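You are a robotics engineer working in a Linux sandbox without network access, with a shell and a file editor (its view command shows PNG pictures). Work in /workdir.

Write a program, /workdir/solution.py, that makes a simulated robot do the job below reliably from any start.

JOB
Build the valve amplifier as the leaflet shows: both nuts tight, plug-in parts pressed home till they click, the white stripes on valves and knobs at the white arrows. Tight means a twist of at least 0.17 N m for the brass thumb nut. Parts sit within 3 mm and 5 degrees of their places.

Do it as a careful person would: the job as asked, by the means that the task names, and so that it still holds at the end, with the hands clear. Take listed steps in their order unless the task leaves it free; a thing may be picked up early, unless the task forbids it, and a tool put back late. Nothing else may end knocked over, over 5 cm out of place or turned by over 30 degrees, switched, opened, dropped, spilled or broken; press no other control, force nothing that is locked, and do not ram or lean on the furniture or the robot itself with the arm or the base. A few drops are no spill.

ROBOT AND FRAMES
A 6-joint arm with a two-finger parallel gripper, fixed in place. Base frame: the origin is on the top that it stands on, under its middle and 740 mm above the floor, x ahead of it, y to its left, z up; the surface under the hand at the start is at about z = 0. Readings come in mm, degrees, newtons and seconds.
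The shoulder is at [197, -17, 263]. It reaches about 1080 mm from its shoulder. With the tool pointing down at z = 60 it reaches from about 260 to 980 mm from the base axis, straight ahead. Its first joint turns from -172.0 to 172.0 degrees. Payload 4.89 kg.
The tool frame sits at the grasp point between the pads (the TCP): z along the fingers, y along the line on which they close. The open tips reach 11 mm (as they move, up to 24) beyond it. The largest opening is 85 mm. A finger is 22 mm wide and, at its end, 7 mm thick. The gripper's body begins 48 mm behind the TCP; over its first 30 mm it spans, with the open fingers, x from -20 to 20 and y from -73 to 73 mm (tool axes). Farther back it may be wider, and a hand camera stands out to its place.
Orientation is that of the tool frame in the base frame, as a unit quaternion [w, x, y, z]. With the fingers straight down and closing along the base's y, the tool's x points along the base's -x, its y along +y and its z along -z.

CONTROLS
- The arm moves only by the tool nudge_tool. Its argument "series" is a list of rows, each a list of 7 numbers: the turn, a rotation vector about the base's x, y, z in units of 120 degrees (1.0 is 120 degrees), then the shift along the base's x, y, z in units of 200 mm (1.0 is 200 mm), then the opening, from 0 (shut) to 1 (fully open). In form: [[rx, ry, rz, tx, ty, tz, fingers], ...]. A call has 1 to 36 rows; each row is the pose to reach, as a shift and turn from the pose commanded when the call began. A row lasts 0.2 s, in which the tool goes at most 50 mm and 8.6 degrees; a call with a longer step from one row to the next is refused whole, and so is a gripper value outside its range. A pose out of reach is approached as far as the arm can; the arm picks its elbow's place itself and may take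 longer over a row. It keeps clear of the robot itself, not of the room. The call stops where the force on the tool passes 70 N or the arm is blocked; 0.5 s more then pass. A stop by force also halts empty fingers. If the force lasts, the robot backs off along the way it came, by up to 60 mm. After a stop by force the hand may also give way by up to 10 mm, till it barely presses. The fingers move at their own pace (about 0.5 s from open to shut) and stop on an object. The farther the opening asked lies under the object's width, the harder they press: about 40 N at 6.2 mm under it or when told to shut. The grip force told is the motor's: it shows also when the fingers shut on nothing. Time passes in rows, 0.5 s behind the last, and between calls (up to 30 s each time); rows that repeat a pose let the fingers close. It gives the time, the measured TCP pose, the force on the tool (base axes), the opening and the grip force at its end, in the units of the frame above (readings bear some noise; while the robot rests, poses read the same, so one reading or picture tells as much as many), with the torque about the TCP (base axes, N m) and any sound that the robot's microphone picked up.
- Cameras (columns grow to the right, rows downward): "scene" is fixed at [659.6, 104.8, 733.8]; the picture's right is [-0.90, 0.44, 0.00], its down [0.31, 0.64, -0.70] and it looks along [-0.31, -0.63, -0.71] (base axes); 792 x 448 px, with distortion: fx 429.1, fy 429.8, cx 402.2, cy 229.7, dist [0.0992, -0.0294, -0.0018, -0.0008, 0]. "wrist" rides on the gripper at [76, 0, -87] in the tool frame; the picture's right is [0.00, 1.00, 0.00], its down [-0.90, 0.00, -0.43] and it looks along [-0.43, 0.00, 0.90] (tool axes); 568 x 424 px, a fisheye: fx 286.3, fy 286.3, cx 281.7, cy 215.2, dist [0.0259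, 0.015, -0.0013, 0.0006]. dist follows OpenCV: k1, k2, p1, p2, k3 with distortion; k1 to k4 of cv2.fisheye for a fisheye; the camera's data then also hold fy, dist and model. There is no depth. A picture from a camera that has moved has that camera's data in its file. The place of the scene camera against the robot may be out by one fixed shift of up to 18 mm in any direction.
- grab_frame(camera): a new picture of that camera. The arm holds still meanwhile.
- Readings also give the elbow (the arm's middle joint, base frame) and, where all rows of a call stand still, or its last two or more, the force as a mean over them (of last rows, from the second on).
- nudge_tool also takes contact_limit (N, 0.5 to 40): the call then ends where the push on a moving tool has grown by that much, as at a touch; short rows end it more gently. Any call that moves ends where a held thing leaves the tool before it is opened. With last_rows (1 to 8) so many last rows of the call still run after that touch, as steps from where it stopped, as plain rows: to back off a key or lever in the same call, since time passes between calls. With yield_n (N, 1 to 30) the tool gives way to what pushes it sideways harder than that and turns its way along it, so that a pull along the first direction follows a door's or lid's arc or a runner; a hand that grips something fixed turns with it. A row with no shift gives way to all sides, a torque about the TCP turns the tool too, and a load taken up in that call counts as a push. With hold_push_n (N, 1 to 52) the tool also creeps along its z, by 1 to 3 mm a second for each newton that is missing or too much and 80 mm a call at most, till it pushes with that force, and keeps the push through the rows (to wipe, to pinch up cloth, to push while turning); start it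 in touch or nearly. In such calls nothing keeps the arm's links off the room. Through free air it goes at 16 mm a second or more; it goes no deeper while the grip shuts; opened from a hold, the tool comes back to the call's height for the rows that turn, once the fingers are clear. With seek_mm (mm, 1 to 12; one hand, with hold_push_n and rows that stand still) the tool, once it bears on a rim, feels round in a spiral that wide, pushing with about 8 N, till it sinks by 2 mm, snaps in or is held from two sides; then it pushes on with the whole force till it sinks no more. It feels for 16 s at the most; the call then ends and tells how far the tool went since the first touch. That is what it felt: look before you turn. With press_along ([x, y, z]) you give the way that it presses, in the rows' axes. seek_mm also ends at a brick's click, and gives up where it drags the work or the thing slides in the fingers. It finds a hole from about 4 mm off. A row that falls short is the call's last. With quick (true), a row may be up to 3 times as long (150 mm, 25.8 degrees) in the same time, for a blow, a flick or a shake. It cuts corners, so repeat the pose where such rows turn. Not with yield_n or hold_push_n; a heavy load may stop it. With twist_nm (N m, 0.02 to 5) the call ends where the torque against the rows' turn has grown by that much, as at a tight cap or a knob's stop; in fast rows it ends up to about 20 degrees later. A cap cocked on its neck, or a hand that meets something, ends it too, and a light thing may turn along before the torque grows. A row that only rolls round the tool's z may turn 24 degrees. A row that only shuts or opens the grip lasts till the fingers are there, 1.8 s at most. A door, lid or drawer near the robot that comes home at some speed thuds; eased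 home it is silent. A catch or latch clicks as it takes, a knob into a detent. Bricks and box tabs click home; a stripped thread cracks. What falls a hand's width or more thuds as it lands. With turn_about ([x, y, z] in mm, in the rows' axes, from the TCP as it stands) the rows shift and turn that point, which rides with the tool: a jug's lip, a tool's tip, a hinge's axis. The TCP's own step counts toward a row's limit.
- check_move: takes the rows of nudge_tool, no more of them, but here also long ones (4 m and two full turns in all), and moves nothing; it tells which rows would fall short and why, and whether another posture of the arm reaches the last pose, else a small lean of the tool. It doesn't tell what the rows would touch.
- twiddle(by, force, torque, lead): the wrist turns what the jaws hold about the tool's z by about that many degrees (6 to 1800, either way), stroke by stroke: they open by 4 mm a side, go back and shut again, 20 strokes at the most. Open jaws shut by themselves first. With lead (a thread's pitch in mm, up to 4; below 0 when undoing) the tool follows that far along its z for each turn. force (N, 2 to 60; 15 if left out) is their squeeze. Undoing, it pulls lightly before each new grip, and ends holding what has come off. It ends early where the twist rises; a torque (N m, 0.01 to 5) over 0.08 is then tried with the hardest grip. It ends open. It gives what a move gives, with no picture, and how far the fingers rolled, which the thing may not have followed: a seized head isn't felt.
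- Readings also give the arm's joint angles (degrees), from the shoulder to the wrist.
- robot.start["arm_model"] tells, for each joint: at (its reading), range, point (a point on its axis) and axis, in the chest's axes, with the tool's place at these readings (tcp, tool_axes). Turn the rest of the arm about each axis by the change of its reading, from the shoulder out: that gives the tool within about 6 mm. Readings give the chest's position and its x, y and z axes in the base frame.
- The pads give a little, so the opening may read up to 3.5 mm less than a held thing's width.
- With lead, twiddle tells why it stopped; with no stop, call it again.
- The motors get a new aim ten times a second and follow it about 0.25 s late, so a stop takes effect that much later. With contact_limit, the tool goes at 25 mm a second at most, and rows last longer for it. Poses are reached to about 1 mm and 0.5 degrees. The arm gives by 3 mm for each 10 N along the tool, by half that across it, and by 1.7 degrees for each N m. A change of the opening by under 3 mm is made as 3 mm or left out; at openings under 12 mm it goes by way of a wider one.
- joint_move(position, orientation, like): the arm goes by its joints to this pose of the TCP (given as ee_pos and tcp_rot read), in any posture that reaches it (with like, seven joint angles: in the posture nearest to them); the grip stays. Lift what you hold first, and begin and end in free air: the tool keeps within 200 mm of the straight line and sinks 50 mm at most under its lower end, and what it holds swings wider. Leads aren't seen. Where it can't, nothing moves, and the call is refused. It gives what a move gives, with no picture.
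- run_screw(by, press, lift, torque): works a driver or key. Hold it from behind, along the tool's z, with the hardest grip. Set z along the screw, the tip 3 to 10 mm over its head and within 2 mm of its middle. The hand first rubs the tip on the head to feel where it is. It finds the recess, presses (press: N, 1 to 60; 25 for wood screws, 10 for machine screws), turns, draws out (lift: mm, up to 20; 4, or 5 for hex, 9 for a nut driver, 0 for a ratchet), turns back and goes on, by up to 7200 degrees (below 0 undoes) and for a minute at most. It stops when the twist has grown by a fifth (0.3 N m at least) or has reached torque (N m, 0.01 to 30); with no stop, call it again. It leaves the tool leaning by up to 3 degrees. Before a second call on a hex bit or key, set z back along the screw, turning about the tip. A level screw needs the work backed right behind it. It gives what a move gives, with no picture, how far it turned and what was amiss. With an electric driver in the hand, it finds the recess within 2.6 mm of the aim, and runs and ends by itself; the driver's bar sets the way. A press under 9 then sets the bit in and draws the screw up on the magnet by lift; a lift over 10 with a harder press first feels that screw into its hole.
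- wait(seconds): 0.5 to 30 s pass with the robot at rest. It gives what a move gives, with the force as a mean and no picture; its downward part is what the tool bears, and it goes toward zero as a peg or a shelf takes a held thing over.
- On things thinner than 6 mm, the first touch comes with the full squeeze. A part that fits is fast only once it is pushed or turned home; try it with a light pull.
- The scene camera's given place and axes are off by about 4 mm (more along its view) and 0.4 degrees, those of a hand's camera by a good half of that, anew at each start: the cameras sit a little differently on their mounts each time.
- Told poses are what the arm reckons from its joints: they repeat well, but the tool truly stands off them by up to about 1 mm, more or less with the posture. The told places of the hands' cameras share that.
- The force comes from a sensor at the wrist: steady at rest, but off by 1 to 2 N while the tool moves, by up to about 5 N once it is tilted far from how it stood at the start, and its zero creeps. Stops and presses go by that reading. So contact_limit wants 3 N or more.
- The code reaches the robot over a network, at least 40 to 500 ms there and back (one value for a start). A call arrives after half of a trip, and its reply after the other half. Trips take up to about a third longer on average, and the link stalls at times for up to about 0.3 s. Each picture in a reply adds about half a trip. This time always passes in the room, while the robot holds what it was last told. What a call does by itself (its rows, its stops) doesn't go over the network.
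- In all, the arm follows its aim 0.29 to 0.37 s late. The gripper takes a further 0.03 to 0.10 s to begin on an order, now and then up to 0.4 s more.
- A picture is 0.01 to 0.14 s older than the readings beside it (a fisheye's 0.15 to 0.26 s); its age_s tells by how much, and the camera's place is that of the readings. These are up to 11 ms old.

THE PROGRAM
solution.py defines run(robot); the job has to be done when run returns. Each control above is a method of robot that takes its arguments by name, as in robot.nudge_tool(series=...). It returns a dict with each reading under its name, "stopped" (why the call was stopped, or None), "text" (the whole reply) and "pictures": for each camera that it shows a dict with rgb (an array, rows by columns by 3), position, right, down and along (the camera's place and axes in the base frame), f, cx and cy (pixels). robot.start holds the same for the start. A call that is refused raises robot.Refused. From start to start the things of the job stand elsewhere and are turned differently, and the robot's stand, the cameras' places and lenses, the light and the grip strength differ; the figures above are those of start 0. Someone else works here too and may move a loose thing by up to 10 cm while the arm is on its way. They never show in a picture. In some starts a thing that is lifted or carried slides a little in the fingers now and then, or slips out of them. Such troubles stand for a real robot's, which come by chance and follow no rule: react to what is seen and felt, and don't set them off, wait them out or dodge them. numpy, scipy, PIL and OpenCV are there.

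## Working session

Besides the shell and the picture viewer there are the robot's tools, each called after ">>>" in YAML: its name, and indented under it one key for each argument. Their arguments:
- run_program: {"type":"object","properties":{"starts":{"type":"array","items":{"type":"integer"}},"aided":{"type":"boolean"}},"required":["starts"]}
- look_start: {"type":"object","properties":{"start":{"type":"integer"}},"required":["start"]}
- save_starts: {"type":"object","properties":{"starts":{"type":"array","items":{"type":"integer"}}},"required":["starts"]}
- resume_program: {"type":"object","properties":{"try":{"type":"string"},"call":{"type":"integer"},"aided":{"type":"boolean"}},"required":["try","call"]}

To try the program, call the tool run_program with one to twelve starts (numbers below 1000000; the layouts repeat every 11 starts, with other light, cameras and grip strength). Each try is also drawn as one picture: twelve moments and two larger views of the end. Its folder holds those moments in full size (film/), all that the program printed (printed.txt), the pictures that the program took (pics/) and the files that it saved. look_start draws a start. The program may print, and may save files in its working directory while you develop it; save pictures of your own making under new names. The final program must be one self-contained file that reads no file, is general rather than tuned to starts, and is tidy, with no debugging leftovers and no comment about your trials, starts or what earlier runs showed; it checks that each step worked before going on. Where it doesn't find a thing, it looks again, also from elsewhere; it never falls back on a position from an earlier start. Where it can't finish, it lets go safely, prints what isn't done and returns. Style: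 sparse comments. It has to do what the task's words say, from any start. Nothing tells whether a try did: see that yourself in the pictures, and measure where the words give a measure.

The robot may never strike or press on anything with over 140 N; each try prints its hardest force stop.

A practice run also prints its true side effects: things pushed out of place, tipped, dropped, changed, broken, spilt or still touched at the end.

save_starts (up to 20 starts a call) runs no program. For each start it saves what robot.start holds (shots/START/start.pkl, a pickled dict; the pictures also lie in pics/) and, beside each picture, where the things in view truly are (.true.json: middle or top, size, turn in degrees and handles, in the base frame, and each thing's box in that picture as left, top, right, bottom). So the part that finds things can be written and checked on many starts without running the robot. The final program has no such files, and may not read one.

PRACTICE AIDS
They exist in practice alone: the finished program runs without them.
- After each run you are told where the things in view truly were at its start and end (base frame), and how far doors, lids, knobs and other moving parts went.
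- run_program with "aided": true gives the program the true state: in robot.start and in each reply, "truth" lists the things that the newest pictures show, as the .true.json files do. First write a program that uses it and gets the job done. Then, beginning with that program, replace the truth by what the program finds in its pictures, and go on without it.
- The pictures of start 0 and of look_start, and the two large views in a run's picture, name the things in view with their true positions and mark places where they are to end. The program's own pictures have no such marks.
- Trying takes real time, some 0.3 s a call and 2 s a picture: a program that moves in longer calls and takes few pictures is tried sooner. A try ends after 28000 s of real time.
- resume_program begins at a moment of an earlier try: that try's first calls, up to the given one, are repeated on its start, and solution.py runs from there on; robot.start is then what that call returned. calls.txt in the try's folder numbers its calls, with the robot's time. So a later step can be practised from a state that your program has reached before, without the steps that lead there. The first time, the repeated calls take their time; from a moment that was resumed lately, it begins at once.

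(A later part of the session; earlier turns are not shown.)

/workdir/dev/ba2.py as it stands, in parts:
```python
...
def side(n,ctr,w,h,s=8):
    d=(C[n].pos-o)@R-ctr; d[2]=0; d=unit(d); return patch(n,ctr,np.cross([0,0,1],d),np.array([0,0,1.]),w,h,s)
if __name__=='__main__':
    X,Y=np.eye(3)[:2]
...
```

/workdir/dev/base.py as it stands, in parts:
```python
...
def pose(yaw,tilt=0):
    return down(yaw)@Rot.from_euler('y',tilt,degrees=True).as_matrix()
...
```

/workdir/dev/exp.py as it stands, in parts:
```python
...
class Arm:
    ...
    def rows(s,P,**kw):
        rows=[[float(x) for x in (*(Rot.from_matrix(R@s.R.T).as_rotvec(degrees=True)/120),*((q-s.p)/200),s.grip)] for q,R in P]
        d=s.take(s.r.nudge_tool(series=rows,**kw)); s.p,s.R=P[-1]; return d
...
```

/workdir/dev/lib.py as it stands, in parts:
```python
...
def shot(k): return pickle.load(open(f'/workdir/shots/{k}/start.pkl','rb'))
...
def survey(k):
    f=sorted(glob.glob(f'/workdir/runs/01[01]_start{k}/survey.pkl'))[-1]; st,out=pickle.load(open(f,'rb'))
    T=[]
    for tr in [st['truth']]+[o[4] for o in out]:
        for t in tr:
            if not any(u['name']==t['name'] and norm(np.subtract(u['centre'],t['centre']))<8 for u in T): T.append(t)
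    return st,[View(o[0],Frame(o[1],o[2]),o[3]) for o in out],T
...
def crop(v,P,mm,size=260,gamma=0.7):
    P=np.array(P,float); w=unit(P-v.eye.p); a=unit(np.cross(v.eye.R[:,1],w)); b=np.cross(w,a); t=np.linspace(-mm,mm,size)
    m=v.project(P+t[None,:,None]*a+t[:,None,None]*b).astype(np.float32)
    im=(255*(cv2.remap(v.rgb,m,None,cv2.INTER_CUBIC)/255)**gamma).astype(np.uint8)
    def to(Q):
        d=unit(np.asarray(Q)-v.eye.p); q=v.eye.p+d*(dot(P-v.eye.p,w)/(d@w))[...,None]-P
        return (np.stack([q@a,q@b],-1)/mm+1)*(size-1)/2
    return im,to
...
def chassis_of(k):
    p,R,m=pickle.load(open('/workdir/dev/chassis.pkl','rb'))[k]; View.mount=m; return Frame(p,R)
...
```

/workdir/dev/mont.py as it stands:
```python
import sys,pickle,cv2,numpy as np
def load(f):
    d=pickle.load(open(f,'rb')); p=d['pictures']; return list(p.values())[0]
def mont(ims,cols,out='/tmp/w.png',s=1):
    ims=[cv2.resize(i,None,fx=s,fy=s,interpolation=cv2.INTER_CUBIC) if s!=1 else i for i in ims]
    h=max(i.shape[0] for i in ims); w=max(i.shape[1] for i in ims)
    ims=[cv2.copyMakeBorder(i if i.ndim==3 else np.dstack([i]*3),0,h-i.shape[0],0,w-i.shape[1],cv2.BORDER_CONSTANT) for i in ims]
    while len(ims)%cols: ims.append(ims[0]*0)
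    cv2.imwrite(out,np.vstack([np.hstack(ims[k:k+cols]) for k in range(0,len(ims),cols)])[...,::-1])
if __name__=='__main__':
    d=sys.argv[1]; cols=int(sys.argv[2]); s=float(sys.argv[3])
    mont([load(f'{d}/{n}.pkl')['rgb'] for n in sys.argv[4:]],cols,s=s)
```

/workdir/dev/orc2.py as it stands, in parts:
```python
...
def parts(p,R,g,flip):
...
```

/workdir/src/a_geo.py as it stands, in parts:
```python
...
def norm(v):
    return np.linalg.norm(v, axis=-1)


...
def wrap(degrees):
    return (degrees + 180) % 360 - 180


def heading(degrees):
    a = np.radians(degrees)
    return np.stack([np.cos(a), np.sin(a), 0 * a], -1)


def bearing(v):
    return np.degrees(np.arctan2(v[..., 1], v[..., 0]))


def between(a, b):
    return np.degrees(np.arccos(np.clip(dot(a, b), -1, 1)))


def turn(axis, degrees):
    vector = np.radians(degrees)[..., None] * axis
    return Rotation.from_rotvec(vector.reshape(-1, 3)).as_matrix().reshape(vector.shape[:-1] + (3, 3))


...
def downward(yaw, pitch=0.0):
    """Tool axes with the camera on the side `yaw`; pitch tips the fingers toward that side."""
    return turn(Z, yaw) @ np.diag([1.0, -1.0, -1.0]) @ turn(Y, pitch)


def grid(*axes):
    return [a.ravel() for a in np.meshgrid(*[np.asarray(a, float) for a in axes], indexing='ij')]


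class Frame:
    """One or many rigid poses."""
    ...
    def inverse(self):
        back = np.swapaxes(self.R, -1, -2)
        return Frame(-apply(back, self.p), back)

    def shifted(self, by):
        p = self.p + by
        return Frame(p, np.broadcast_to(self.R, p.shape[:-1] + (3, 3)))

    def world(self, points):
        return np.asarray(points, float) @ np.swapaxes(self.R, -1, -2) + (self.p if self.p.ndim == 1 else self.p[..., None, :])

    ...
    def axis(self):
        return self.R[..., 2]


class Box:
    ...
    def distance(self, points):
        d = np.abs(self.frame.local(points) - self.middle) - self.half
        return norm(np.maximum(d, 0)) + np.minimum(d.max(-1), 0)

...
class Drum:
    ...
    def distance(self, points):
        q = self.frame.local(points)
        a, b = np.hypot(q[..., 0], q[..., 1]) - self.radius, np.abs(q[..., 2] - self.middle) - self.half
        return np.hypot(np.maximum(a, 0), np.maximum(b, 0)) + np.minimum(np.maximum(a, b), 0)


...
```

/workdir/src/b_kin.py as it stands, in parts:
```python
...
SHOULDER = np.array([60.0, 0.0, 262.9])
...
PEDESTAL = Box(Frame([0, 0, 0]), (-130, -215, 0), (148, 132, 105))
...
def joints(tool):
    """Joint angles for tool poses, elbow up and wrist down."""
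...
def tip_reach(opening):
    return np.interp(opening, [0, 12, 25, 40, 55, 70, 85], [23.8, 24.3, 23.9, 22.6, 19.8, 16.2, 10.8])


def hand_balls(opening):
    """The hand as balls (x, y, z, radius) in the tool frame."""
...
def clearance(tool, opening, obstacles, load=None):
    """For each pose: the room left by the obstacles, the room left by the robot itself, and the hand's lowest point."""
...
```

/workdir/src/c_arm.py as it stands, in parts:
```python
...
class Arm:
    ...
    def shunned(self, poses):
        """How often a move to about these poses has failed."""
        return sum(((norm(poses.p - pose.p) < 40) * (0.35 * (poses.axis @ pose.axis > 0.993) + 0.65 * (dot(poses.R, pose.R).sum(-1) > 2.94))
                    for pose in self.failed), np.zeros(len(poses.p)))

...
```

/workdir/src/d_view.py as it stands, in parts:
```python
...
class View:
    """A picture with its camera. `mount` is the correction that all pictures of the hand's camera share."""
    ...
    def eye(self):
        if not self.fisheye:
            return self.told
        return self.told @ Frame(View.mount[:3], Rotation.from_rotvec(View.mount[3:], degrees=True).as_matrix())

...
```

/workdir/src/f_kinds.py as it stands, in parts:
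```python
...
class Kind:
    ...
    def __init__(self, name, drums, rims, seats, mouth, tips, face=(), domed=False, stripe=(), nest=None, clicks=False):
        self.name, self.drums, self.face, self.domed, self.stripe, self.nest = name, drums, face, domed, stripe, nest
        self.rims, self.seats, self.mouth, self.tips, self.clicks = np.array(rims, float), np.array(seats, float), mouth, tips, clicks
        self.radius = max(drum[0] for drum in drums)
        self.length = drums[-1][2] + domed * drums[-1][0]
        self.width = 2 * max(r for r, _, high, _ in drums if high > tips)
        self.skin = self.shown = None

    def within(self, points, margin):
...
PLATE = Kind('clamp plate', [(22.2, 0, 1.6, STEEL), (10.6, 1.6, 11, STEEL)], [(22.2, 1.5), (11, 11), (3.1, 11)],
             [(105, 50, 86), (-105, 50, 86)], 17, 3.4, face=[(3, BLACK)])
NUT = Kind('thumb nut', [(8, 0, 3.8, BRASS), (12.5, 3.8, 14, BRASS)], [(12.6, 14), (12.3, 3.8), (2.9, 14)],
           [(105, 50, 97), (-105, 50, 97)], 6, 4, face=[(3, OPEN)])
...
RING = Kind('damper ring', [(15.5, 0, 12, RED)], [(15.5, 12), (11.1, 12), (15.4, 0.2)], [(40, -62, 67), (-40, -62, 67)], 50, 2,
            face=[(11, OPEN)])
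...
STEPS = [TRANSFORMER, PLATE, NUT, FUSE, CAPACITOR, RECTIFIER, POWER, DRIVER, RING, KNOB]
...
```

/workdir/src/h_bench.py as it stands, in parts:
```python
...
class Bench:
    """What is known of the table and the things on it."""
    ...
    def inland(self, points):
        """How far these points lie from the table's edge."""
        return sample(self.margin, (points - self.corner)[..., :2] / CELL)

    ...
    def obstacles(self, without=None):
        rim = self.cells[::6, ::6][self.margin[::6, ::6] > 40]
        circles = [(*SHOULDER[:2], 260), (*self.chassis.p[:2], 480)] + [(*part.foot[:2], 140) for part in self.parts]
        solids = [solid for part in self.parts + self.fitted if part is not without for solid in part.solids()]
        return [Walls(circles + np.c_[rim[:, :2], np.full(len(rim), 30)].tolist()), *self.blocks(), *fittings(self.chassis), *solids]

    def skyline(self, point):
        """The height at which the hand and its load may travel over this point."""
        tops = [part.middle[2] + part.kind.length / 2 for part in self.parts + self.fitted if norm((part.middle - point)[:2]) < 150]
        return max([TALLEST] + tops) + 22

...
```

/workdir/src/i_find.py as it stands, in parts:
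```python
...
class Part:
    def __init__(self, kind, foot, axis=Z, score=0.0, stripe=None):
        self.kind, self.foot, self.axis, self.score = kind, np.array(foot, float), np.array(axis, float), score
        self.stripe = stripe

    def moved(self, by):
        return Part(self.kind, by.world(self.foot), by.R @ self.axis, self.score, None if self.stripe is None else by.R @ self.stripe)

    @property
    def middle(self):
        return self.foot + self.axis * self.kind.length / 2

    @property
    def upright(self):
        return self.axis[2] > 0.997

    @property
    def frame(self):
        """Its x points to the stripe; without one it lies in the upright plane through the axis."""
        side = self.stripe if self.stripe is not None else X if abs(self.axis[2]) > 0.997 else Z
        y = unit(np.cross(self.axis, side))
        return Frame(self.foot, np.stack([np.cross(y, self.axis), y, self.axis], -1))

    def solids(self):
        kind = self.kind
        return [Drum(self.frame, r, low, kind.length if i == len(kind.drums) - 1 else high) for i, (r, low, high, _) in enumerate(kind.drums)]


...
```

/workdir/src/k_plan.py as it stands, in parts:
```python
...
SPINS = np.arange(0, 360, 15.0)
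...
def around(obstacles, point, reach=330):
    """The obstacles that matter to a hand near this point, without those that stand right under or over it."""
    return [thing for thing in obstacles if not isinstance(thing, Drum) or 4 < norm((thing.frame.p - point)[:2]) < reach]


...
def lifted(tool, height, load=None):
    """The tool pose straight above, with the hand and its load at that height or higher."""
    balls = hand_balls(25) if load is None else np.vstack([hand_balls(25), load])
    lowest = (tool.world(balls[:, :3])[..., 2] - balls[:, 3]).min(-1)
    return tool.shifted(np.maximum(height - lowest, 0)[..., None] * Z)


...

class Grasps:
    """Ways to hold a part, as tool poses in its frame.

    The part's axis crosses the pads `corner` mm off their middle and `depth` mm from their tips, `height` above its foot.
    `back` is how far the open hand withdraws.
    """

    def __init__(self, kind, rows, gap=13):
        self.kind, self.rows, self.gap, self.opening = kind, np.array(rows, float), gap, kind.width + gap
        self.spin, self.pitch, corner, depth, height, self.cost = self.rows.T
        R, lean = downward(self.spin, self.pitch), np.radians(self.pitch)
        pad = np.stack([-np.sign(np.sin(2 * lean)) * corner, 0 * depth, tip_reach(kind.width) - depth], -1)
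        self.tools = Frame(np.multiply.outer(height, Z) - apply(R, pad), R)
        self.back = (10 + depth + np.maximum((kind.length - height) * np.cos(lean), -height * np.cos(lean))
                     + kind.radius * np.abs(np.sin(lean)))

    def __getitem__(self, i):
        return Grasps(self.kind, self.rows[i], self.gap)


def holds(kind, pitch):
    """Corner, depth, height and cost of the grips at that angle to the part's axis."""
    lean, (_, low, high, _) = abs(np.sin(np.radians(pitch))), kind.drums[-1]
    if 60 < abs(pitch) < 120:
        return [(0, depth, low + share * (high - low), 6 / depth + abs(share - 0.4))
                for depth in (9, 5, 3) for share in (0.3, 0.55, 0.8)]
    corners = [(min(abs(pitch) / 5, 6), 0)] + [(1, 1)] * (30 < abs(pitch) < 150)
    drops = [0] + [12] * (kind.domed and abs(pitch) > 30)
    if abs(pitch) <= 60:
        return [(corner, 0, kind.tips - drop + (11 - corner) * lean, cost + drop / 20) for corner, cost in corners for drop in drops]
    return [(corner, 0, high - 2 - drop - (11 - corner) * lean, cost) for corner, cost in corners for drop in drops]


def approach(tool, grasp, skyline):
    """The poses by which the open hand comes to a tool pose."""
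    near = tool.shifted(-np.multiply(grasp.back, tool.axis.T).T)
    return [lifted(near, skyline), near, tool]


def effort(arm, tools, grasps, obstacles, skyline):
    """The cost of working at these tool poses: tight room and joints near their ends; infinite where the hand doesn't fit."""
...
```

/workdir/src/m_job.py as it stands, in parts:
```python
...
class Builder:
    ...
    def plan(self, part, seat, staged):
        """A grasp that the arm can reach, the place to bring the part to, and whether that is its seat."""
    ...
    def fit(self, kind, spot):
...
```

View /tmp/w.png

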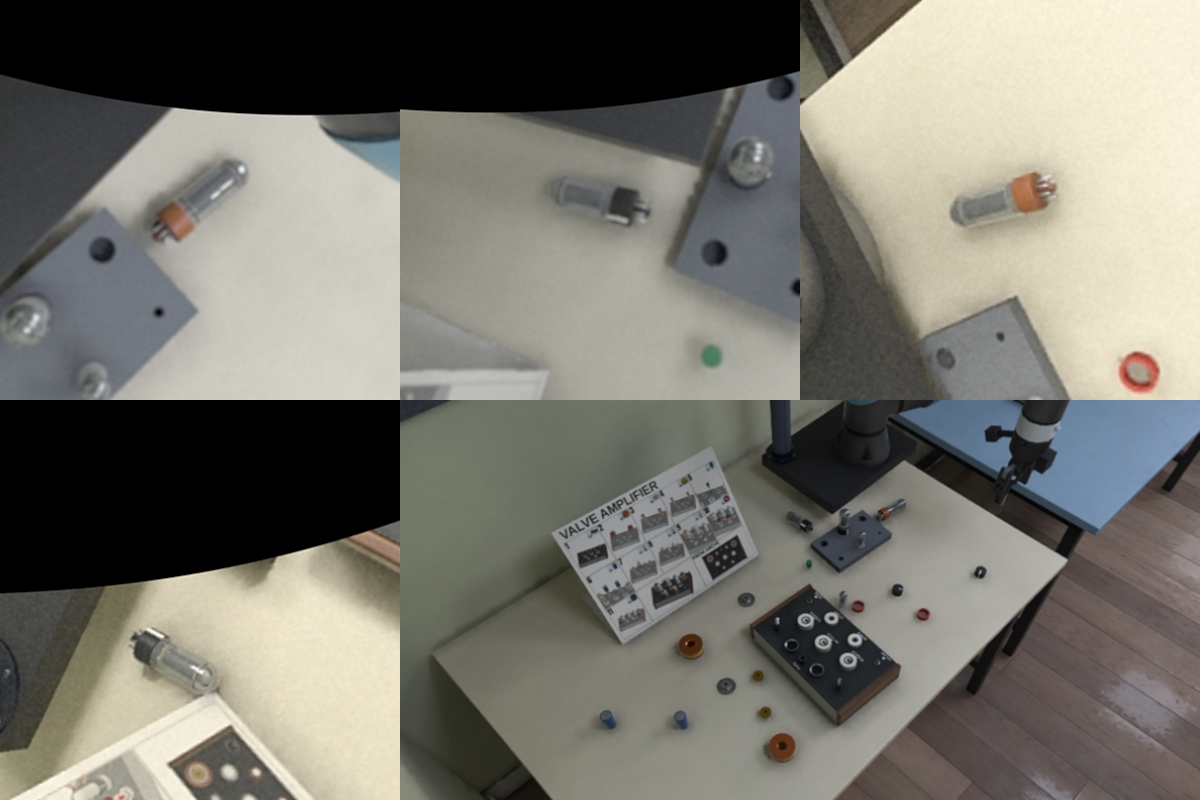

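```bash
cd /workdir; cat > /tmp/e1.py <<'E'
exec(open('/workdir/dev/lib.py').read())
def log(*a): pass
for k in (8,3):
    st,V,T=survey(k); F=chassis_of(k); B=Bench(F,V)
    B.parts=[Part([q for q in STEPS if q.name==n][0],f,a) for n,f,a in pickle.load(open(f'/tmp/parts{k}.pkl','rb'))]
    print('L',k,'foam',B.foam.p,bearing(B.foam.R[:,0]),'leaf',B.leaflet.frame.world([0,B.leaflet.middle[1]-B.leaflet.half[1],0]),B.leaflet.frame.world([0,B.leaflet.middle[1]+B.leaflet.half[1],0]),B.leaflet.frame.R[:,0])
    for p in B.parts:
        if norm(p.middle[:2]-[60,0])<420: print('  ',p.kind.name,p.middle,p.axis)
    for p in B.parts:
        if p.upright or norm(p.middle[:2]-[60,0])>420: continue
        kind=p.kind; obs=around(B.obstacles(p),p.middle)
        rolls=np.arange(-45,46,7.5); spins=np.r_[rolls,rolls+180]+bearing(p.frame.R.T@Z)
        res=[]
        for gap in (13,7):
          G=Grasps(kind,[(s,pp,c,d,h,0) for s in spins for pp in [*range(18,163,8),*range(-162,-17,8)] for c,d in ((0,9),(0,4),(0,1),(3,0)) for h in np.linspace(kind.drums[-1][1]+12,kind.drums[-1][2]-2,3)],gap)
          tools=p.frame@G.tools; m=between(tools.axis,-Z)<73; G,tools=G[m],tools[m]
          room,ease,low=clearance(tools,G.opening,obs)
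          for i in np.nonzero((room>0.5)&(low>1))[0]: res.append((min(ease[i],room[i]*3+5),ease[i],room[i],gap,wrap(G.spin[i]-bearing(p.frame.R.T@Z)),*G.rows[i,1:5],between(tools.axis[i],-Z),*joints(tools[i])))
        res=np.array(sorted(res,reverse=True))
        print(kind.name,p.middle,len(res),(res[:,1]>0).sum() if len(res) else 0)
        seen=set()
        for r in res:
            key=(r[4].round(),r[5])
            if key not in seen and len(seen)<7: seen.add(key); print('    ',r[1:].round())
E
python3 /tmp/e1.py
```

```text
L 8 foam [ 215.53 -206.12    0.  ] 85.0 leaf [  52.26 -837.28    0.  ] [  74.88 -405.63    0.  ] [ 0.86 -0.05  0.5 ]
   fuse carrier [ 195.36 -349.3    13.9 ] [0. 0. 1.]
   rectifier [218.51 -45.67  15.6 ] [0.14 0.99 0.  ]
   power valve [  70.15 -258.49   14.12] [-1.   -0.04 -0.04]
   power valve [ 180.57 -203.65   52.15] [0. 0. 1.]
   driver valve [ 248.46 -208.12   41.5 ] [0. 0. 1.]
rectifier [218.51 -45.67  15.6 ] 1445 175
     [  58.   56.    7.   38.  -90.    3.    0.   88.   38.  -30.   18.  150.  132.  103. -107.]
     [  58.   56.    7. -142.   90.    3.    0.   88.   38.  -30.   18.  150.  132.  103.   73.]
     [  41.   14.    7. -165.  138.    0.    1.   66.   50.  -80.   23.  153.  126.   86.   23.]
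     [  36.   14.    7. -165.  130.    3.    0.   44.   42.  -78.   19.  153.  130.   88.   25.]
     [  32.   34.    7. -150.   98.    3.    0.   44.   31.  -48.   14.  154.  140.  102.   55.]
     [  32.   34.    7.   30.  -98.    3.    0.   44.   31.  -48.   14.  154.  140.  102. -125.]
     [  26.   54.    7.   30.  -82.    3.    0.   88.   31.  -25.   15.  155.  143.  106. -105.]
power valve [  70.15 -258.49   14.12] 328 104
     [  35.   14.    7.  158.  106.    3.    0.   44.   26.  -98.   19.  146.  145.  108. -101.]
     [  35.   14.    7.  -22. -106.    3.    0.   44.   26.  -98.   19.  146.  145.  108.   79.]
     [  21.   21.    7.  150.   98.    3.    0.   44.   30. -103.   21.  140.  133.  103. -105.]
     [  21.   21.    7.  -30.  -98.    3.    0.   44.   30. -103.   21.  140.  133.  103.   75.]
     [  22.    3.    7.  165.  106.    0.    1.   44.   20. -100.   18.  151.  157.  107. -103.]
     [  22.    3.    7.  -15. -106.    0.    1.   44.   20. -100.   18.  151.  157.  107.   77.]
     [  14.   15.    7.  158.   98.    3.    0.   44.   23. -104.   18.  146.  143.  102. -106.]
L 3 foam [ 175.41 -213.64    0.  ] 89.00000000000001 leaf [-103.82 -736.07    0.  ] [   2.84 -308.26    0.  ] [ 0.84 -0.21  0.5 ]
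   fuse carrier [ 327.12 -276.     13.9 ] [0. 0. 1.]
   damper ring [ 302.46 -215.84    6.  ] [0. 0. 1.]
   rectifier [267.47 -37.31  15.69] [-0.98  0.21 -0.  ]
   power valve [   3.81 -274.71   19.12] [ 0.1  -0.99  0.11]
   power valve [134.86 -46.25  46.15] [0. 0. 1.]
   knob [ 437.96 -140.17    9.  ] [0. 0. 1.]
   driver valve [ 205.61 -213.5    41.5 ] [0. 0. 1.]
   driver valve [ 243.05 -247.99   28.5 ] [0. 0. 1.]
rectifier [267.47 -37.31  15.69] 1969 906
     [ 137.   47.   13. -180.  154.    3.    0.   44.   64.  -28.   40.  122.   99.  104.   -7.]
     [136.  60.  13. 172. 146.   3.   0.  44.  56. -31.  34. 127. 106. 102. -17.]
     [ 136.   61.   13. -180.  146.    3.    0.   44.   56.  -29.   34.  127.  107.  104.  -10.]
     [ 136.   46.   13. -172.  146.    3.    0.   44.   56.  -27.   34.  127.  107.  106.   -2.]
     [135.  61.  13. 172. 138.   3.   0.  44.  48. -33.  29. 133. 114. 100. -19.]
     [ 135.   62.   13. -180.  138.    3.    0.   44.   48.  -30.   29.  133.  115.  103.  -12.]
     [ 135.   55.   13. -172.  138.    3.    0.   44.   48.  -27.   29.  133.  115.  106.   -4.]
power valve [   3.81 -274.71   19.12] 655 202
     [ 64.   7.   7. -45. -74.   3.   0.  76.  45. -90.  33. 145. 169. 134.   7.]
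     [ 36.   6.   7. -38. -66.   3.   0.  44.  40. -96.  28. 146. 160. 128.   4.]
     [ 57.   6.   7. -45. -66.   3.   0.  76.  47. -91.  31. 140. 151. 133.  13.]
     [  57.    6.    7.  135.   66.    3.    0.   76.   47.  -91.   31.  140.  151.  133. -167.]
     [  21.   12.    7.  -30.  -58.    3.    0.   44.   38. -100.   26.  142.  146.  122.    1.]
     [  21.   15.    7.  -30.  -66.    3.    0.   44.   34. -100.   25.  148.  161.  122.   -5.]
     [  20.   13.    7.  -30.  -50.    0.    1.   44.   43. -101.   28.  136.  133.  122.    5.]
```

```bash
cd /workdir; python3 - <<'E'
exec(open('dev/lib.py').read())
ims=[]
for k in (8,0,3,2,5,6):
    st=shot(k); v=View(st['pictures']['scene']); w,x,y,z=st['tcp_rot']; T=Frame(st['ee_pos'],Rotation.from_quat([x,y,z,w]).as_matrix())
    im,to=crop(v,T.world([0,0,-110]),160,400,0.45)
    for *c,r in hand_balls(85):
        if r>12:
            P=T.world(c); cv2.circle(im,np.int32(to(P)).tolist(),int(r*400/320*norm(T.world([0,0,-110])-v.eye.p)/norm(P-v.eye.p)),(255,0,255),1)
    ims.append(im)
mont(ims,3)
E
```

```text
(no output)
```

View /tmp/w.png

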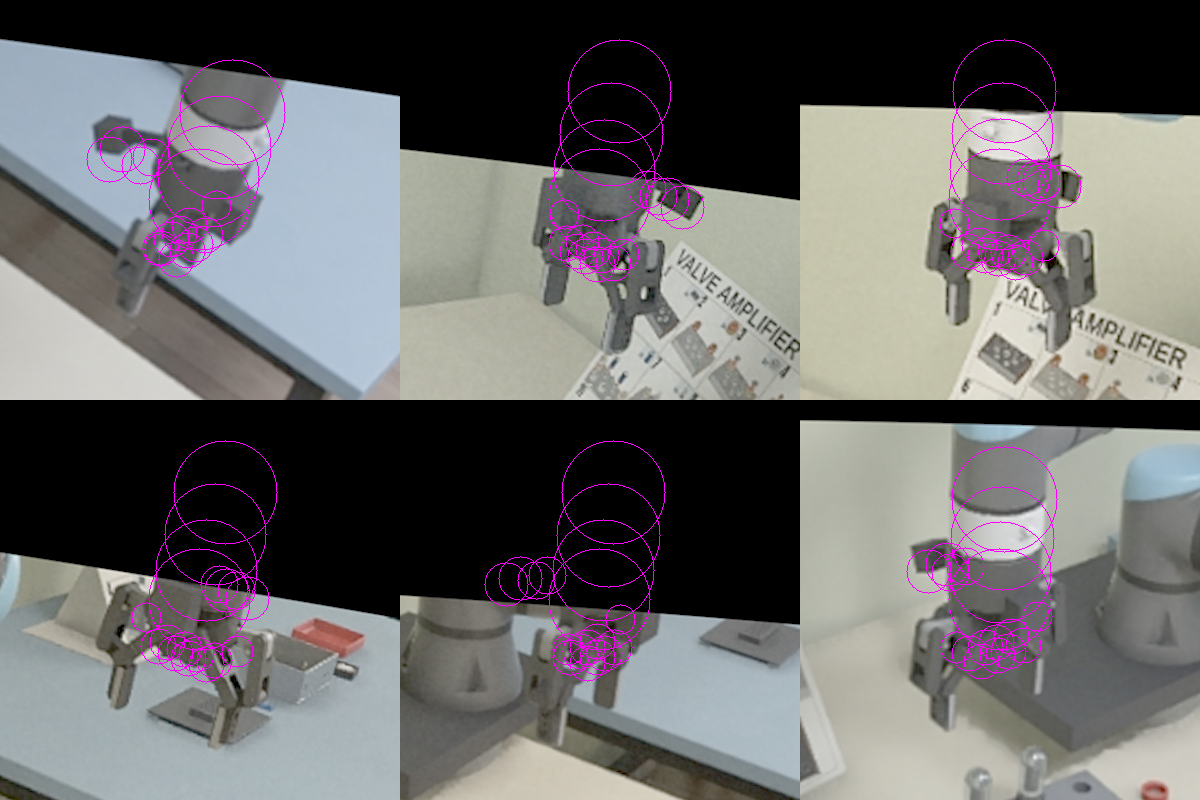

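```bash
cd /workdir; python3 - <<'E'
exec(open('dev/lib.py').read())
for k in sorted(map(int,os.listdir('shots')))[:14]:
    st=shot(k); v=View(st['pictures']['wrist']); w,x,y,z=st['tcp_rot']; T=Frame(st['ee_pos'],Rotation.from_quat([x,y,z,w]).as_matrix())
    c=T.inverse()@v.told; print(k,c.p,c.R[:,2],v.K[0,0],st['ee_pos'],st['arm_model']['joints'][0]['point'] if isinstance(st['arm_model'],dict) and 'joints' in st['arm_model'] else '', st['chest position'])
E
```

```text
0 [ 75.8   0.2 -88.4] [-0.43  0.    0.9 ] 286.3 [128.9, -546.2, 334.4]  [-0.0, -0.1, 262.9]
1 [ 75.58   0.02 -87.95] [-0.43  0.    0.9 ] 286.3 [97.5, -505.5, 263.5]  [-0.1, 0.2, 263.1]
2 [ 75.9   0.4 -88.4] [-0.43 -0.    0.9 ] 286.3 [209.0, 479.2, 322.1]  [0.1, 0.0, 262.9]
3 [ 75.4   0.2 -88.5] [-0.43  0.    0.9 ] 286.3 [91.0, -488.2, 373.1]  [0.1, 0.1, 262.8]
4 [ 75.7  -0.2 -88.4] [-0.43  0.    0.9 ] 286.3 [30.7, -480.8, 316.7]  [-0.2, -0.2, 262.8]
5 [ 75.6   -0.45 -87.9 ] [-0.43 -0.    0.9 ] 286.3 [400.3, -333.4, 313.2]  [-0.1, 0.1, 263.0]
6 [ 75.6   -0.55 -88.7 ] [-0.43 -0.    0.9 ] 286.3 [306.6, -470.2, 326.1]  [-0.0, 0.1, 263.2]
7 [ 75.4    0.05 -88.4 ] [-0.43 -0.    0.9 ] 286.3 [510.3, 223.2, 301.9]  [-0.7, 0.5, 263.0]
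8 [ 75.6   0.1 -88.3] [-0.43 -0.    0.9 ] 286.3 [522.7, -58.3, 296.3]  [-2.0, -0.1, 263.3]
9 [ 75.6   -0.38 -88.3 ] [-0.43  0.    0.9 ] 286.3 [465.8, -165.9, 297.2]  [0.1, 0.2, 263.1]
10 [ 75.7   -0.05 -88.3 ] [-0.43  0.    0.9 ] 286.3 [58.9, -578.8, 319.6]  [0.1, 0.2, 263.0]
11 [ 75.9    0.15 -88.5 ] [-0.43 -0.    0.9 ] 286.3 [268.7, -422.2, 305.1]  [-0.1, 0.1, 263.0]
12 [ 75.9  -0.  -88.1] [-0.43  0.    0.9 ] 286.3 [139.6, -502.7, 331.1]  [0.1, 0.2, 263.2]
13 [ 75.62   0.45 -88.35] [-0.43  0.    0.9 ] 286.3 [499.2, 81.4, 361.3]  [0.1, -0.2, 262.8]
```

```bash
cd /workdir; cp -r src /tmp/src_v2; python3 - <<'E'
s=open('src/k_plan.py').read()
i=s.index('class Grasps:')
new='''class Grasps:
    """Ways to hold a part across a given width, as tool poses in its frame.

    The fingers lean by `pitch` from the part's axis; their tips lie `aside` of that axis and at a `height` above the foot.
    `back` is how far the open hand withdraws, `tilt` how far from upright the part is to be let go.
    """

    def __init__(self, kind, width, gap, rows):
        self.kind, self.width, self.gap, self.opening, self.rows = kind, width, gap, width + gap, np.array(rows, float)
        self.spin, self.pitch, aside, height, self.tilt, self.cost = self.rows.T
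        R, lean = downward(self.spin, self.pitch), np.radians(self.pitch)
        self.tools = Frame(aside[..., None] * heading(self.spin) + height[..., None] * Z - tip_reach(width) * R[..., 2], R)
        self.back = (10 + np.maximum((kind.length - height) * np.cos(lean), -height * np.cos(lean))
                     + aside * np.sin(lean) + kind.radius * np.abs(np.sin(lean)))

    def __getitem__(self, i):
        return Grasps(self.kind, self.width, self.gap, self.rows[i])


def holds(kind, radius, pitch, tilt):
    """Places for the fingertips (aside, height) where the pads bite at that radius and the part can be set down; their cost."""
    aside, height = grid(np.arange(-15, 15.1, 1.0), np.arange(-12, kind.length + 12, 1 + kind.length // 40))
    sin, cos = np.sin(np.radians(pitch)), np.cos(np.radians(pitch))

    def inside(points, half, deepest):
        a, h = points[:, 0] - aside[:, None], points[:, 1] - height[:, None]
        return np.min([half - np.abs(a * cos + h * sin), h * cos - a * sin, deepest - h * cos + a * sin], 0)

    sides = np.array([(r, z) for r, low, high, _ in kind.drums for z in np.arange(low + 0.4, high, 0.8)])
    line, wider = sides[sides[:, 0] == radius] * [0, 1], sides[sides[:, 0] > radius][::2]
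    bite, fouls = inside(line, 11, 30), np.zeros(len(aside), bool)
    for share in (-1, 0, 1) if len(wider) else ():
        fouls |= inside(np.c_[share * np.sqrt(wider[:, 0] ** 2 - radius ** 2), wider[:, 1]], 12, 45).max(1) > -1
    fouls |= (inside(kind.corners, 26, 999) > 0).any(1, where=(kind.corners[:, 1] - height[:, None]) * cos > 60)
    up = np.array([-np.sign(pitch) * np.sin(np.radians(tilt)), np.cos(np.radians(tilt))])
    spare = np.c_[aside, height] @ up - 11 * abs(up @ [cos, sin]) - (kind.corners @ up).min()
    cost = (9 / np.clip(bite.max(1), 0.1, 8) + 8 / np.clip((bite > 0.5).sum(1), 1, 14) + np.maximum(2.5 - spare, 0) / 3
            + np.abs(line[bite.argmax(1), 1] - kind.balance) / 40)
    return np.c_[aside, height, cost][(bite.max(1) > 2.2) & (spare > 0.5) & ~fouls]


def loose_grasps(part, radius, gap, ways):
    """The firmest grasps that keep the fingertips off the ground, for each way (pitch, tilt, cost) and each side."""
    kind, up, rows = part.kind, part.frame.R.T @ Z, []
    rolls = np.arange(-37.5, 38, 7.5)
    spins = SPINS if part.level else np.r_[rolls, rolls + 180] + bearing(up)
    ground = kind.corners @ [norm(up[:2]), up[2]]
    for pitch, tilt, extra in ways:
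        pads = holds(kind, radius, pitch, tilt)
        for spin, R in zip(spins, downward(spins, pitch)):
            slant = between(R[:, 2], -up)
            spare = (pads[:, :2] @ [heading(spin) @ up, up[2]] - 11 * abs(R[:, 0] @ up) - (radius + gap / 2 + 7) * abs(R[:, 1] @ up)
                     - ground.min())
            cost = (pads[:, 2] + extra + np.maximum(3 - spare, 0) / 2 + max(slant - 45, 0) / 8 + 4 * abs(R[:, 1] @ up) + (13 - gap) / 3)
            zones = np.where((spare > 1.2) & (slant < 71), pads[:, 1] // 24 * (kind.length > 40), np.nan)
            for zone in np.unique(zones[np.isfinite(zones)]):
                i = np.where(zones == zone, cost, np.inf).argmin()
                rows.append((spin, pitch, *pads[i, :2], tilt, cost[i]))
    return Grasps(kind, 2 * radius, gap, np.reshape(rows, (-1, 6)))


def approach(tool, grasp, skyline):
    """The poses by which the open hand comes to a tool pose."""
    near = tool.shifted(-np.multiply(grasp.back, tool.axis.T).T)
    return [lifted(near, skyline), near, tool]


def effort(arm, tools, grasps, obstacles, skyline):
    """The cost of working at these tool poses: tight room and joints near their ends; infinite where the hand doesn't fit."""
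    room, ease, lowest = clearance(tools, grasps.opening, obstacles)
    cost = np.where((room > 0.3) & (ease > -22) & (lowest > 0.4), 0.0, np.inf)
    i = np.nonzero(cost == 0)[0]
    if len(i):
        over, near, tools = [poses[i] for poses in approach(tools, grasps, skyline)]
        path = [tools.shifted(9 * Z), tools.shifted(35 * Z), lifted(tools, skyline + 20), near, near.shifted(40 * Z), over]
        room, ease_above, _ = np.min([clearance(poses, grasps.opening, obstacles) for poses in path], 0)
        ease, roll = np.minimum(ease[i], ease_above), np.abs(joints(tools)[:, 5])
        tight = np.maximum(11 - room, 0) ** 2 / 9 + np.maximum(6 - ease, 0) / 4 + 4 * (ease < 1) + np.maximum(roll - 155, 0) / 8
        cost[i] = np.where((room > 1) & (ease > -22), tight + 6 * arm.shunned(tools) + roll / (40 if grasps.kind is NUT else 300), np.inf)
    return cost


def plan_direct(arm, bench, part, seat):
    """The cheapest way straight to the seat: cost, grasp, and the part's frame on the seat."""
    kind, best = part.kind, (np.inf, None, None)
    here, there = [around(bench.obstacles(part), point) for point in (part.middle, seat.p)]
    for pitch in (0,) if kind in (NUT, RING) else (0, 10, -10, 20, -20, 32, -32, 45, -45):
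        aside, height = np.clip(pitch / 5, -6, 6) * np.cos(np.radians(pitch)), kind.tips + 11 * abs(np.sin(np.radians(pitch)))
        for gap in (13, 7):
            extra = abs(pitch) * (0.4 if kind.length < 30 else 0.2) + (13 - gap) / 3
            if extra >= best[0]:
                continue
            grasps = Grasps(kind, kind.width, gap, [(spin, pitch, aside, height, 0, 0) for spin in SPINS])
            take = effort(arm, part.frame @ grasps.tools, grasps, here, bench.skyline(part.middle))
            put = effort(arm, seat @ grasps.tools, grasps, there, bench.skyline(seat.p))
            if kind.stripe:
                take = put = (take + put + 1.5 * (np.abs(wrap(SPINS)) > 45) * kind.domed) / 2
            if take.min() + put.min() + extra < best[0]:
                spun = Frame([0, 0, 0], turn(Z, SPINS[put.argmin()] - SPINS[take.argmin()]))
                best = (take.min() + put.min() + extra, grasps[take.argmin()], seat @ spun)
    return best


def free_spots(bench, part, count=3):
    """Open places on the table, in easy reach."""
    cells = bench.cells[::5, ::5].reshape(-1, 3)
    cells = cells[(bench.inland(cells) > 60) & (np.abs(norm((cells - SHOULDER)[:, :2]) - 630) < 200)]
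    room = np.min([thing.distance(cells + 12 * Z) for thing in bench.obstacles(part)], 0)
    cost = (np.maximum(120 - room, 0) + np.maximum(170 - bench.inland(cells), 0) * 0.7 + norm(cells - bench.chassis.p) / 25
            + np.abs(norm((cells - SHOULDER)[:, :2]) - 620) / 15 + 999 * (room < 55))
    spots = []
    for cell in cells[np.argsort(cost)]:
        if len(spots) < count and all(norm(cell - spot) > 90 for spot in spots):
            spots.append(cell)
    return spots


def plan_aside(arm, bench, part, grasp, spots):
    """Where to set down a part in this grasp: the cost and the part's frame there."""
    kind, best = grasp.kind, (np.inf, None)
    R = turn(Z, SPINS) @ turn(Y, np.sign(grasp.pitch) * grasp.tilt) @ turn(Z, -grasp.spin)
    height = -(kind.corners @ heading(90 - grasp.tilt)[:2]).min()
    for rank, spot in enumerate(spots):
        if rank < best[0]:
            places = Frame(spot + height * Z - kind.length / 2 * R[..., 2] * [1, 1, 0], R)
            put = effort(arm, places @ grasp.tools, grasp, around(bench.obstacles(part), spot), bench.skyline(spot)) + rank
            best = min(best, (put.min(), places[put.argmin()]), key=lambda plan: plan[0])
    return best


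def ways_down(part):
    """Pitch, tilt and cost of the ways to set a part down: on its foot, so that it falls on its foot, or else on its side."""
    kind, ways = part.kind, []
    for pitch in (0, 12, 22, 32, 42, 52, 62, 72, 82, 92, 102, 110, 116, 124, 132, 140, 148, 156):
        if pitch <= 52:
            ways.append((pitch, 0, pitch / 30))
        elif kind.length < 2 * kind.radius and pitch - 46 < kind.tipping - 8:
            ways.append((pitch, pitch - 46, 2 + pitch / 25))
        elif kind is not PLATE and not part.upright:
            ways.append((pitch, 90, 11 + max(pitch - 135, 0) / 8))
    return ways + [(-pitch, tilt, cost) for pitch, tilt, cost in ways if pitch]


def plan_staging(arm, bench, part, ways):
    """The cheapest way to bring a part to an open place."""
    kind, best, options = part.kind, (np.inf, None, None), []
    obstacles, spots = around(bench.obstacles(part), part.middle), free_spots(bench, part)
    for radius in {r for r, *_ in kind.drums if r > 7.5}:
        for gap in (13, 7):
            grasps = loose_grasps(part, radius, gap, ways)
            take = grasps.cost + effort(arm, part.frame @ grasps.tools, grasps, obstacles, bench.skyline(part.middle))
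            for pitch in np.unique(grasps.pitch):
                i = np.where(grasps.pitch == pitch, take, np.inf).argmin()
                options += [(take[i], grasps[i])] * (grasps.pitch[i] == pitch)
    for take, grasp in sorted(options, key=lambda option: option[0]):
        if take < best[0]:
            put, place = plan_aside(arm, bench, part, grasp, spots)
            best = min(best, (take + put, grasp, place), key=lambda plan: plan[0])
    return best


'''
open('src/k_plan.py','w').write(s[:i]+new)
s=open('src/f_kinds.py').read()
s=s.replace('''        self.skin = self.shown = None
''','''        rims = [(r, z) for r, low, high, _ in drums for z in (low, high)] + [(0, self.length)]
        self.corners = np.array([(side * r, z) for r, z in rims for side in (-1, 1)])
        self.balance = np.average([(low + high) / 2 for _, low, high, _ in drums], weights=[r * r * (high - low) for r, low, high, _ in drums])
        self.tipping = np.degrees(np.arctan2(drums[0][0], self.balance))
        self.skin = self.shown = None
''')
open('src/f_kinds.py','w').write(s)
s=open('src/i_find.py').read()
s=s.replace('''    @property
    def frame(self):''','''    @property
    def level(self):
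        return abs(self.axis[2]) > 0.997

    @property
    def frame(self):''').replace("X if abs(self.axis[2]) > 0.997 else Z","X if self.level else Z")
open('src/i_find.py','w').write(s)
E
cat > /tmp/p2.py <<'E'
exec(open('/workdir/dev/lib.py').read())
def log(*a): pass
class R: pass
def setup(k):
    st,V,T=survey(k); F=chassis_of(k); B=Bench(F,V); r=R(); r.start=st; arm=Arm(r)
    B.parts=[Part([q for q in STEPS if q.name==n][0],f,a) for n,f,a in pickle.load(open(f'/tmp/parts{k}.pkl','rb'))]
    B.parts=[p for p in B.parts if PEDESTAL.distance(p.middle)>0]
    return arm,B
def rep(arm,B,p):
    t1=time.time(); b=plan_staging(arm,B,p,ways_down(p)); s=f'{p.kind.name[:6]} {p.middle.round()} {p.axis.round(2)} c={b[0]:.1f}'
    if b[1]:
        T=p.frame@b[1].tools; s+=f' {b[1].rows.round(1)} w{b[1].width} g{b[1].gap} slant{between(T.axis,-Z):.0f} roll{90-between(T.R[:,1],Z):.0f} {clearance(T[None],b[1].opening,B.obstacles(p)).ravel().round()}'
    print('  ',s,f'{time.time()-t1:.1f}s')
if __name__=='__main__':
  for k in map(int,sys.argv[1:]):
    arm,B=setup(k); print('L',k)
    for p in B.parts:
        if not p.upright: rep(arm,B,p)
    if k==0:
      for kind in STEPS:
        p0=[p for p in B.parts if p.kind is kind][0]; B.parts.remove(p0); spot=free_spots(B,None)[0]
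        for ax,h in ((X,kind.radius),(-Z,kind.length/2))[:2-kind.domed]:
            p=Part(kind,spot+h*Z-ax*kind.length/2,ax); rep(arm,B,p)
E
python3 /tmp/p2.py 0 8 3 2 10
```

```text
L 0Traceback (most recent call last):
  File "/tmp/p2.py", line 23, in <module>
    p=Part(kind,spot+h*Z-ax*kind.length/2,ax); rep(arm,B,p)
                                               ~~~^^^^^^^^^
  File "/tmp/p2.py", line 10, in rep
    t1=time.time(); b=plan_staging(arm,B,p,ways_down(p)); s=f'{p.kind.name[:6]} {p.middle.round()} {p.axis.round(2)} c={b[0]:.1f}'
                      ~~~~~~~~~~~~^^^^^^^^^^^^^^^^^^^^^^
  File "/workdir/src/k_plan.py", line 229, in plan_staging
    options += [(take[i], grasps[i])] * (grasps.pitch[i] == pitch)
               ~~~~~~~~~~~~~~~~~~~~~~~^~~~~~~~~~~~~~~~~~~~~~~~~~~~
TypeError: can't multiply sequence by non-int of type 'numpy.bool'
```

```bash
cd /workdir; python3 - <<'E'
s=open('src/k_plan.py').read()
s=s.replace('''            for pitch in np.unique(grasps.pitch):
                i = np.where(grasps.pitch == pitch, take, np.inf).argmin()
                options += [(take[i], grasps[i])] * (grasps.pitch[i] == pitch)
''','''            for pitch in np.unique(grasps.pitch[np.isfinite(take)]):
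                i = np.where(grasps.pitch == pitch, take, np.inf).argmin()
                options.append((take[i], grasps[i]))
''')
open('src/k_plan.py','w').write(s)
E
python3 /tmp/p2.py 0 8 3 2 10
```

```text
L 0
   ring t [ 432. -407.   28.] [1. 0. 0.] c=3.8 [  0.  -42.   -7.   10.    0.    3.6] w56 g13 slant48 roll0 [ 47. 252.  15.] 1.0s
   ring t [ 432. -407.   14.] [-0. -0. -1.] c=13.3 [  60.  -132.    -8.    16.    90.    13.2] w56 g13 slant48 roll0 [ 13. 249.   6.] 0.8s
   clamp  [ 432. -407.   22.] [1. 0. 0.] c=4.6 [  0.  -42.   -8.   10.    0.    4.4] w21.2 g13 slant48 roll0 [ 50. 252.   7.] 1.0s
   clamp  [ 432. -407.    6.] [-0. -0. -1.] c=15.0 [  15.  -116.    -8.    -2.    70.    14.8] w44.4 g13 slant64 roll0 [ 27. 252.   4.] 0.3s
   thumb  [ 432. -407.   12.] [1. 0. 0.] c=6.6 [  0.  -32.    0.    7.    0.    5.8] w25.0 g13 slant58 roll0 [ 47. 252.   4.] 0.8s
   thumb  [ 432. -407.    7.] [-0. -0. -1.] c=17.5 [  15.  -116.    -7.     1.    90.    17.1] w25.0 g13 slant64 roll0 [ 29. 252.   4.] 0.9s
   fuse c [ 432. -407.    8.] [1. 0. 0.] c=5.3 [  0.  -42.    2.   12.    0.    5.1] w15.8 g13 slant48 roll0 [ 50. 252.   2.] 0.5s
   fuse c [ 432. -407.   14.] [-0. -0. -1.] c=18.0 [ 60. 156.  -3.  22.  90.  18.] w15.8 g13 slant24 roll0 [ 61. 153.   2.] 0.5s
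   capaci [ 432. -407.   12.] [1. 0. 0.] c=4.0 [  0.  -42.   -1.   14.    0.    3.8] w24.8 g13 slant48 roll0 [ 50. 252.   4.] 1.4s
   capaci [ 432. -407.   22.] [-0. -0. -1.] c=13.5 [  60.  -132.    -2.    32.    90.    13.4] w24.8 g13 slant48 roll0 [ 10. 251.   6.] 1.5s
   rectif [ 432. -407.   16.] [1. 0. 0.] c=3.6 [  0.  -42.   -4.   39.    0.    3.5] w28.8 g13 slant48 roll0 [ 50. 252.   5.] 3.7s
   power  [ 432. -407.   16.] [1. 0. 0.] c=3.7 [  0.  -42.   -4.   39.    0.    3.6] w28.6 g13 slant48 roll0 [ 50. 252.   5.] 3.1s
   driver [ 432. -407.   10.] [1. 0. 0.] c=4.3 [  0.  -42.    1.   18.    0.    4.1] w20.8 g13 slant48 roll0 [ 50. 252.   4.] 1.0s
   damper [ 432. -407.   16.] [1. 0. 0.] c=4.9 [  0.  -52.   -6.   11.    0.    4.6] w31.0 g13 slant38 roll0 [ 52. 252.   4.] 0.5s
   damper [ 432. -407.    6.] [-0. -0. -1.] c=14.5 [ 75.  132.    7.    1.   90.   14.5] w31.0 g13 slant48 roll0 [ 21. 146.   4.] 0.7s
   knob [ 432. -407.   14.] [1. 0. 0.] c=4.1 [  0.  -52.   -4.   11.    0.    3.9] w27.8 g13 slant38 roll0 [ 53. 252.   4.] 0.6s
   knob [ 432. -407.    9.] [-0. -0. -1.] c=13.6 [ 75.  132.    4.    7.   90.   13.5] w27.8 g13 slant48 roll0 [ 18. 144.   4.] 0.7s
L 8
   rectif [219. -46.  16.] [0.14 0.99 0.  ] c=17.4 [195.  140.   -2.   57.   90.   16.3] w28.8 g13 slant52 roll-15 [ 9. 53.  3.] 1.3s
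   power  [  70. -258.   14.] [-1.   -0.04 -0.04] c=17.0 [-22.5 -92.   -6.    0.   90.   15.7] w18 g13 slant22 roll-22 [14. 23.  3.] 1.7s
L 3
   rectif [267. -37.  16.] [-0.98  0.21 -0.  ] c=13.0 [180.  124.    6.   57.   90.   12.8] w28.8 g13 slant34 roll0 [55. 82.  5.] 2.0s
   power  [   4. -275.   19.] [ 0.1  -0.99  0.11] c=6.1 [-22.5 -52.    0.   42.    0.    6. ] w28.6 g13 slant38 roll-22 [ 7. 10.  4.] 1.2s
L 2
   rectif [103. 295.  15.] [-1.   -0.02 -0.03] c=3.9 [180.   52.    5.   42.    0.    3.5] w28.8 g13 slant40 roll0 [18. 34.  4.] 2.2s
   driver [335. 394.  10.] [ 0.03  1.   -0.02] c=4.9 [  0.  -42.    1.   26.    0.    4.5] w20.8 g13 slant49 roll0 [ 10. 252.   4.] 0.7s
L 10
   power  [ 217. -396.   38.] [-0.09 -0.65  0.75] c=4.1 [  0.  -52.   -5.   39.    0.    3.5] w28.6 g13 slant11 roll0 [17. 68. 29.] 2.4s
```

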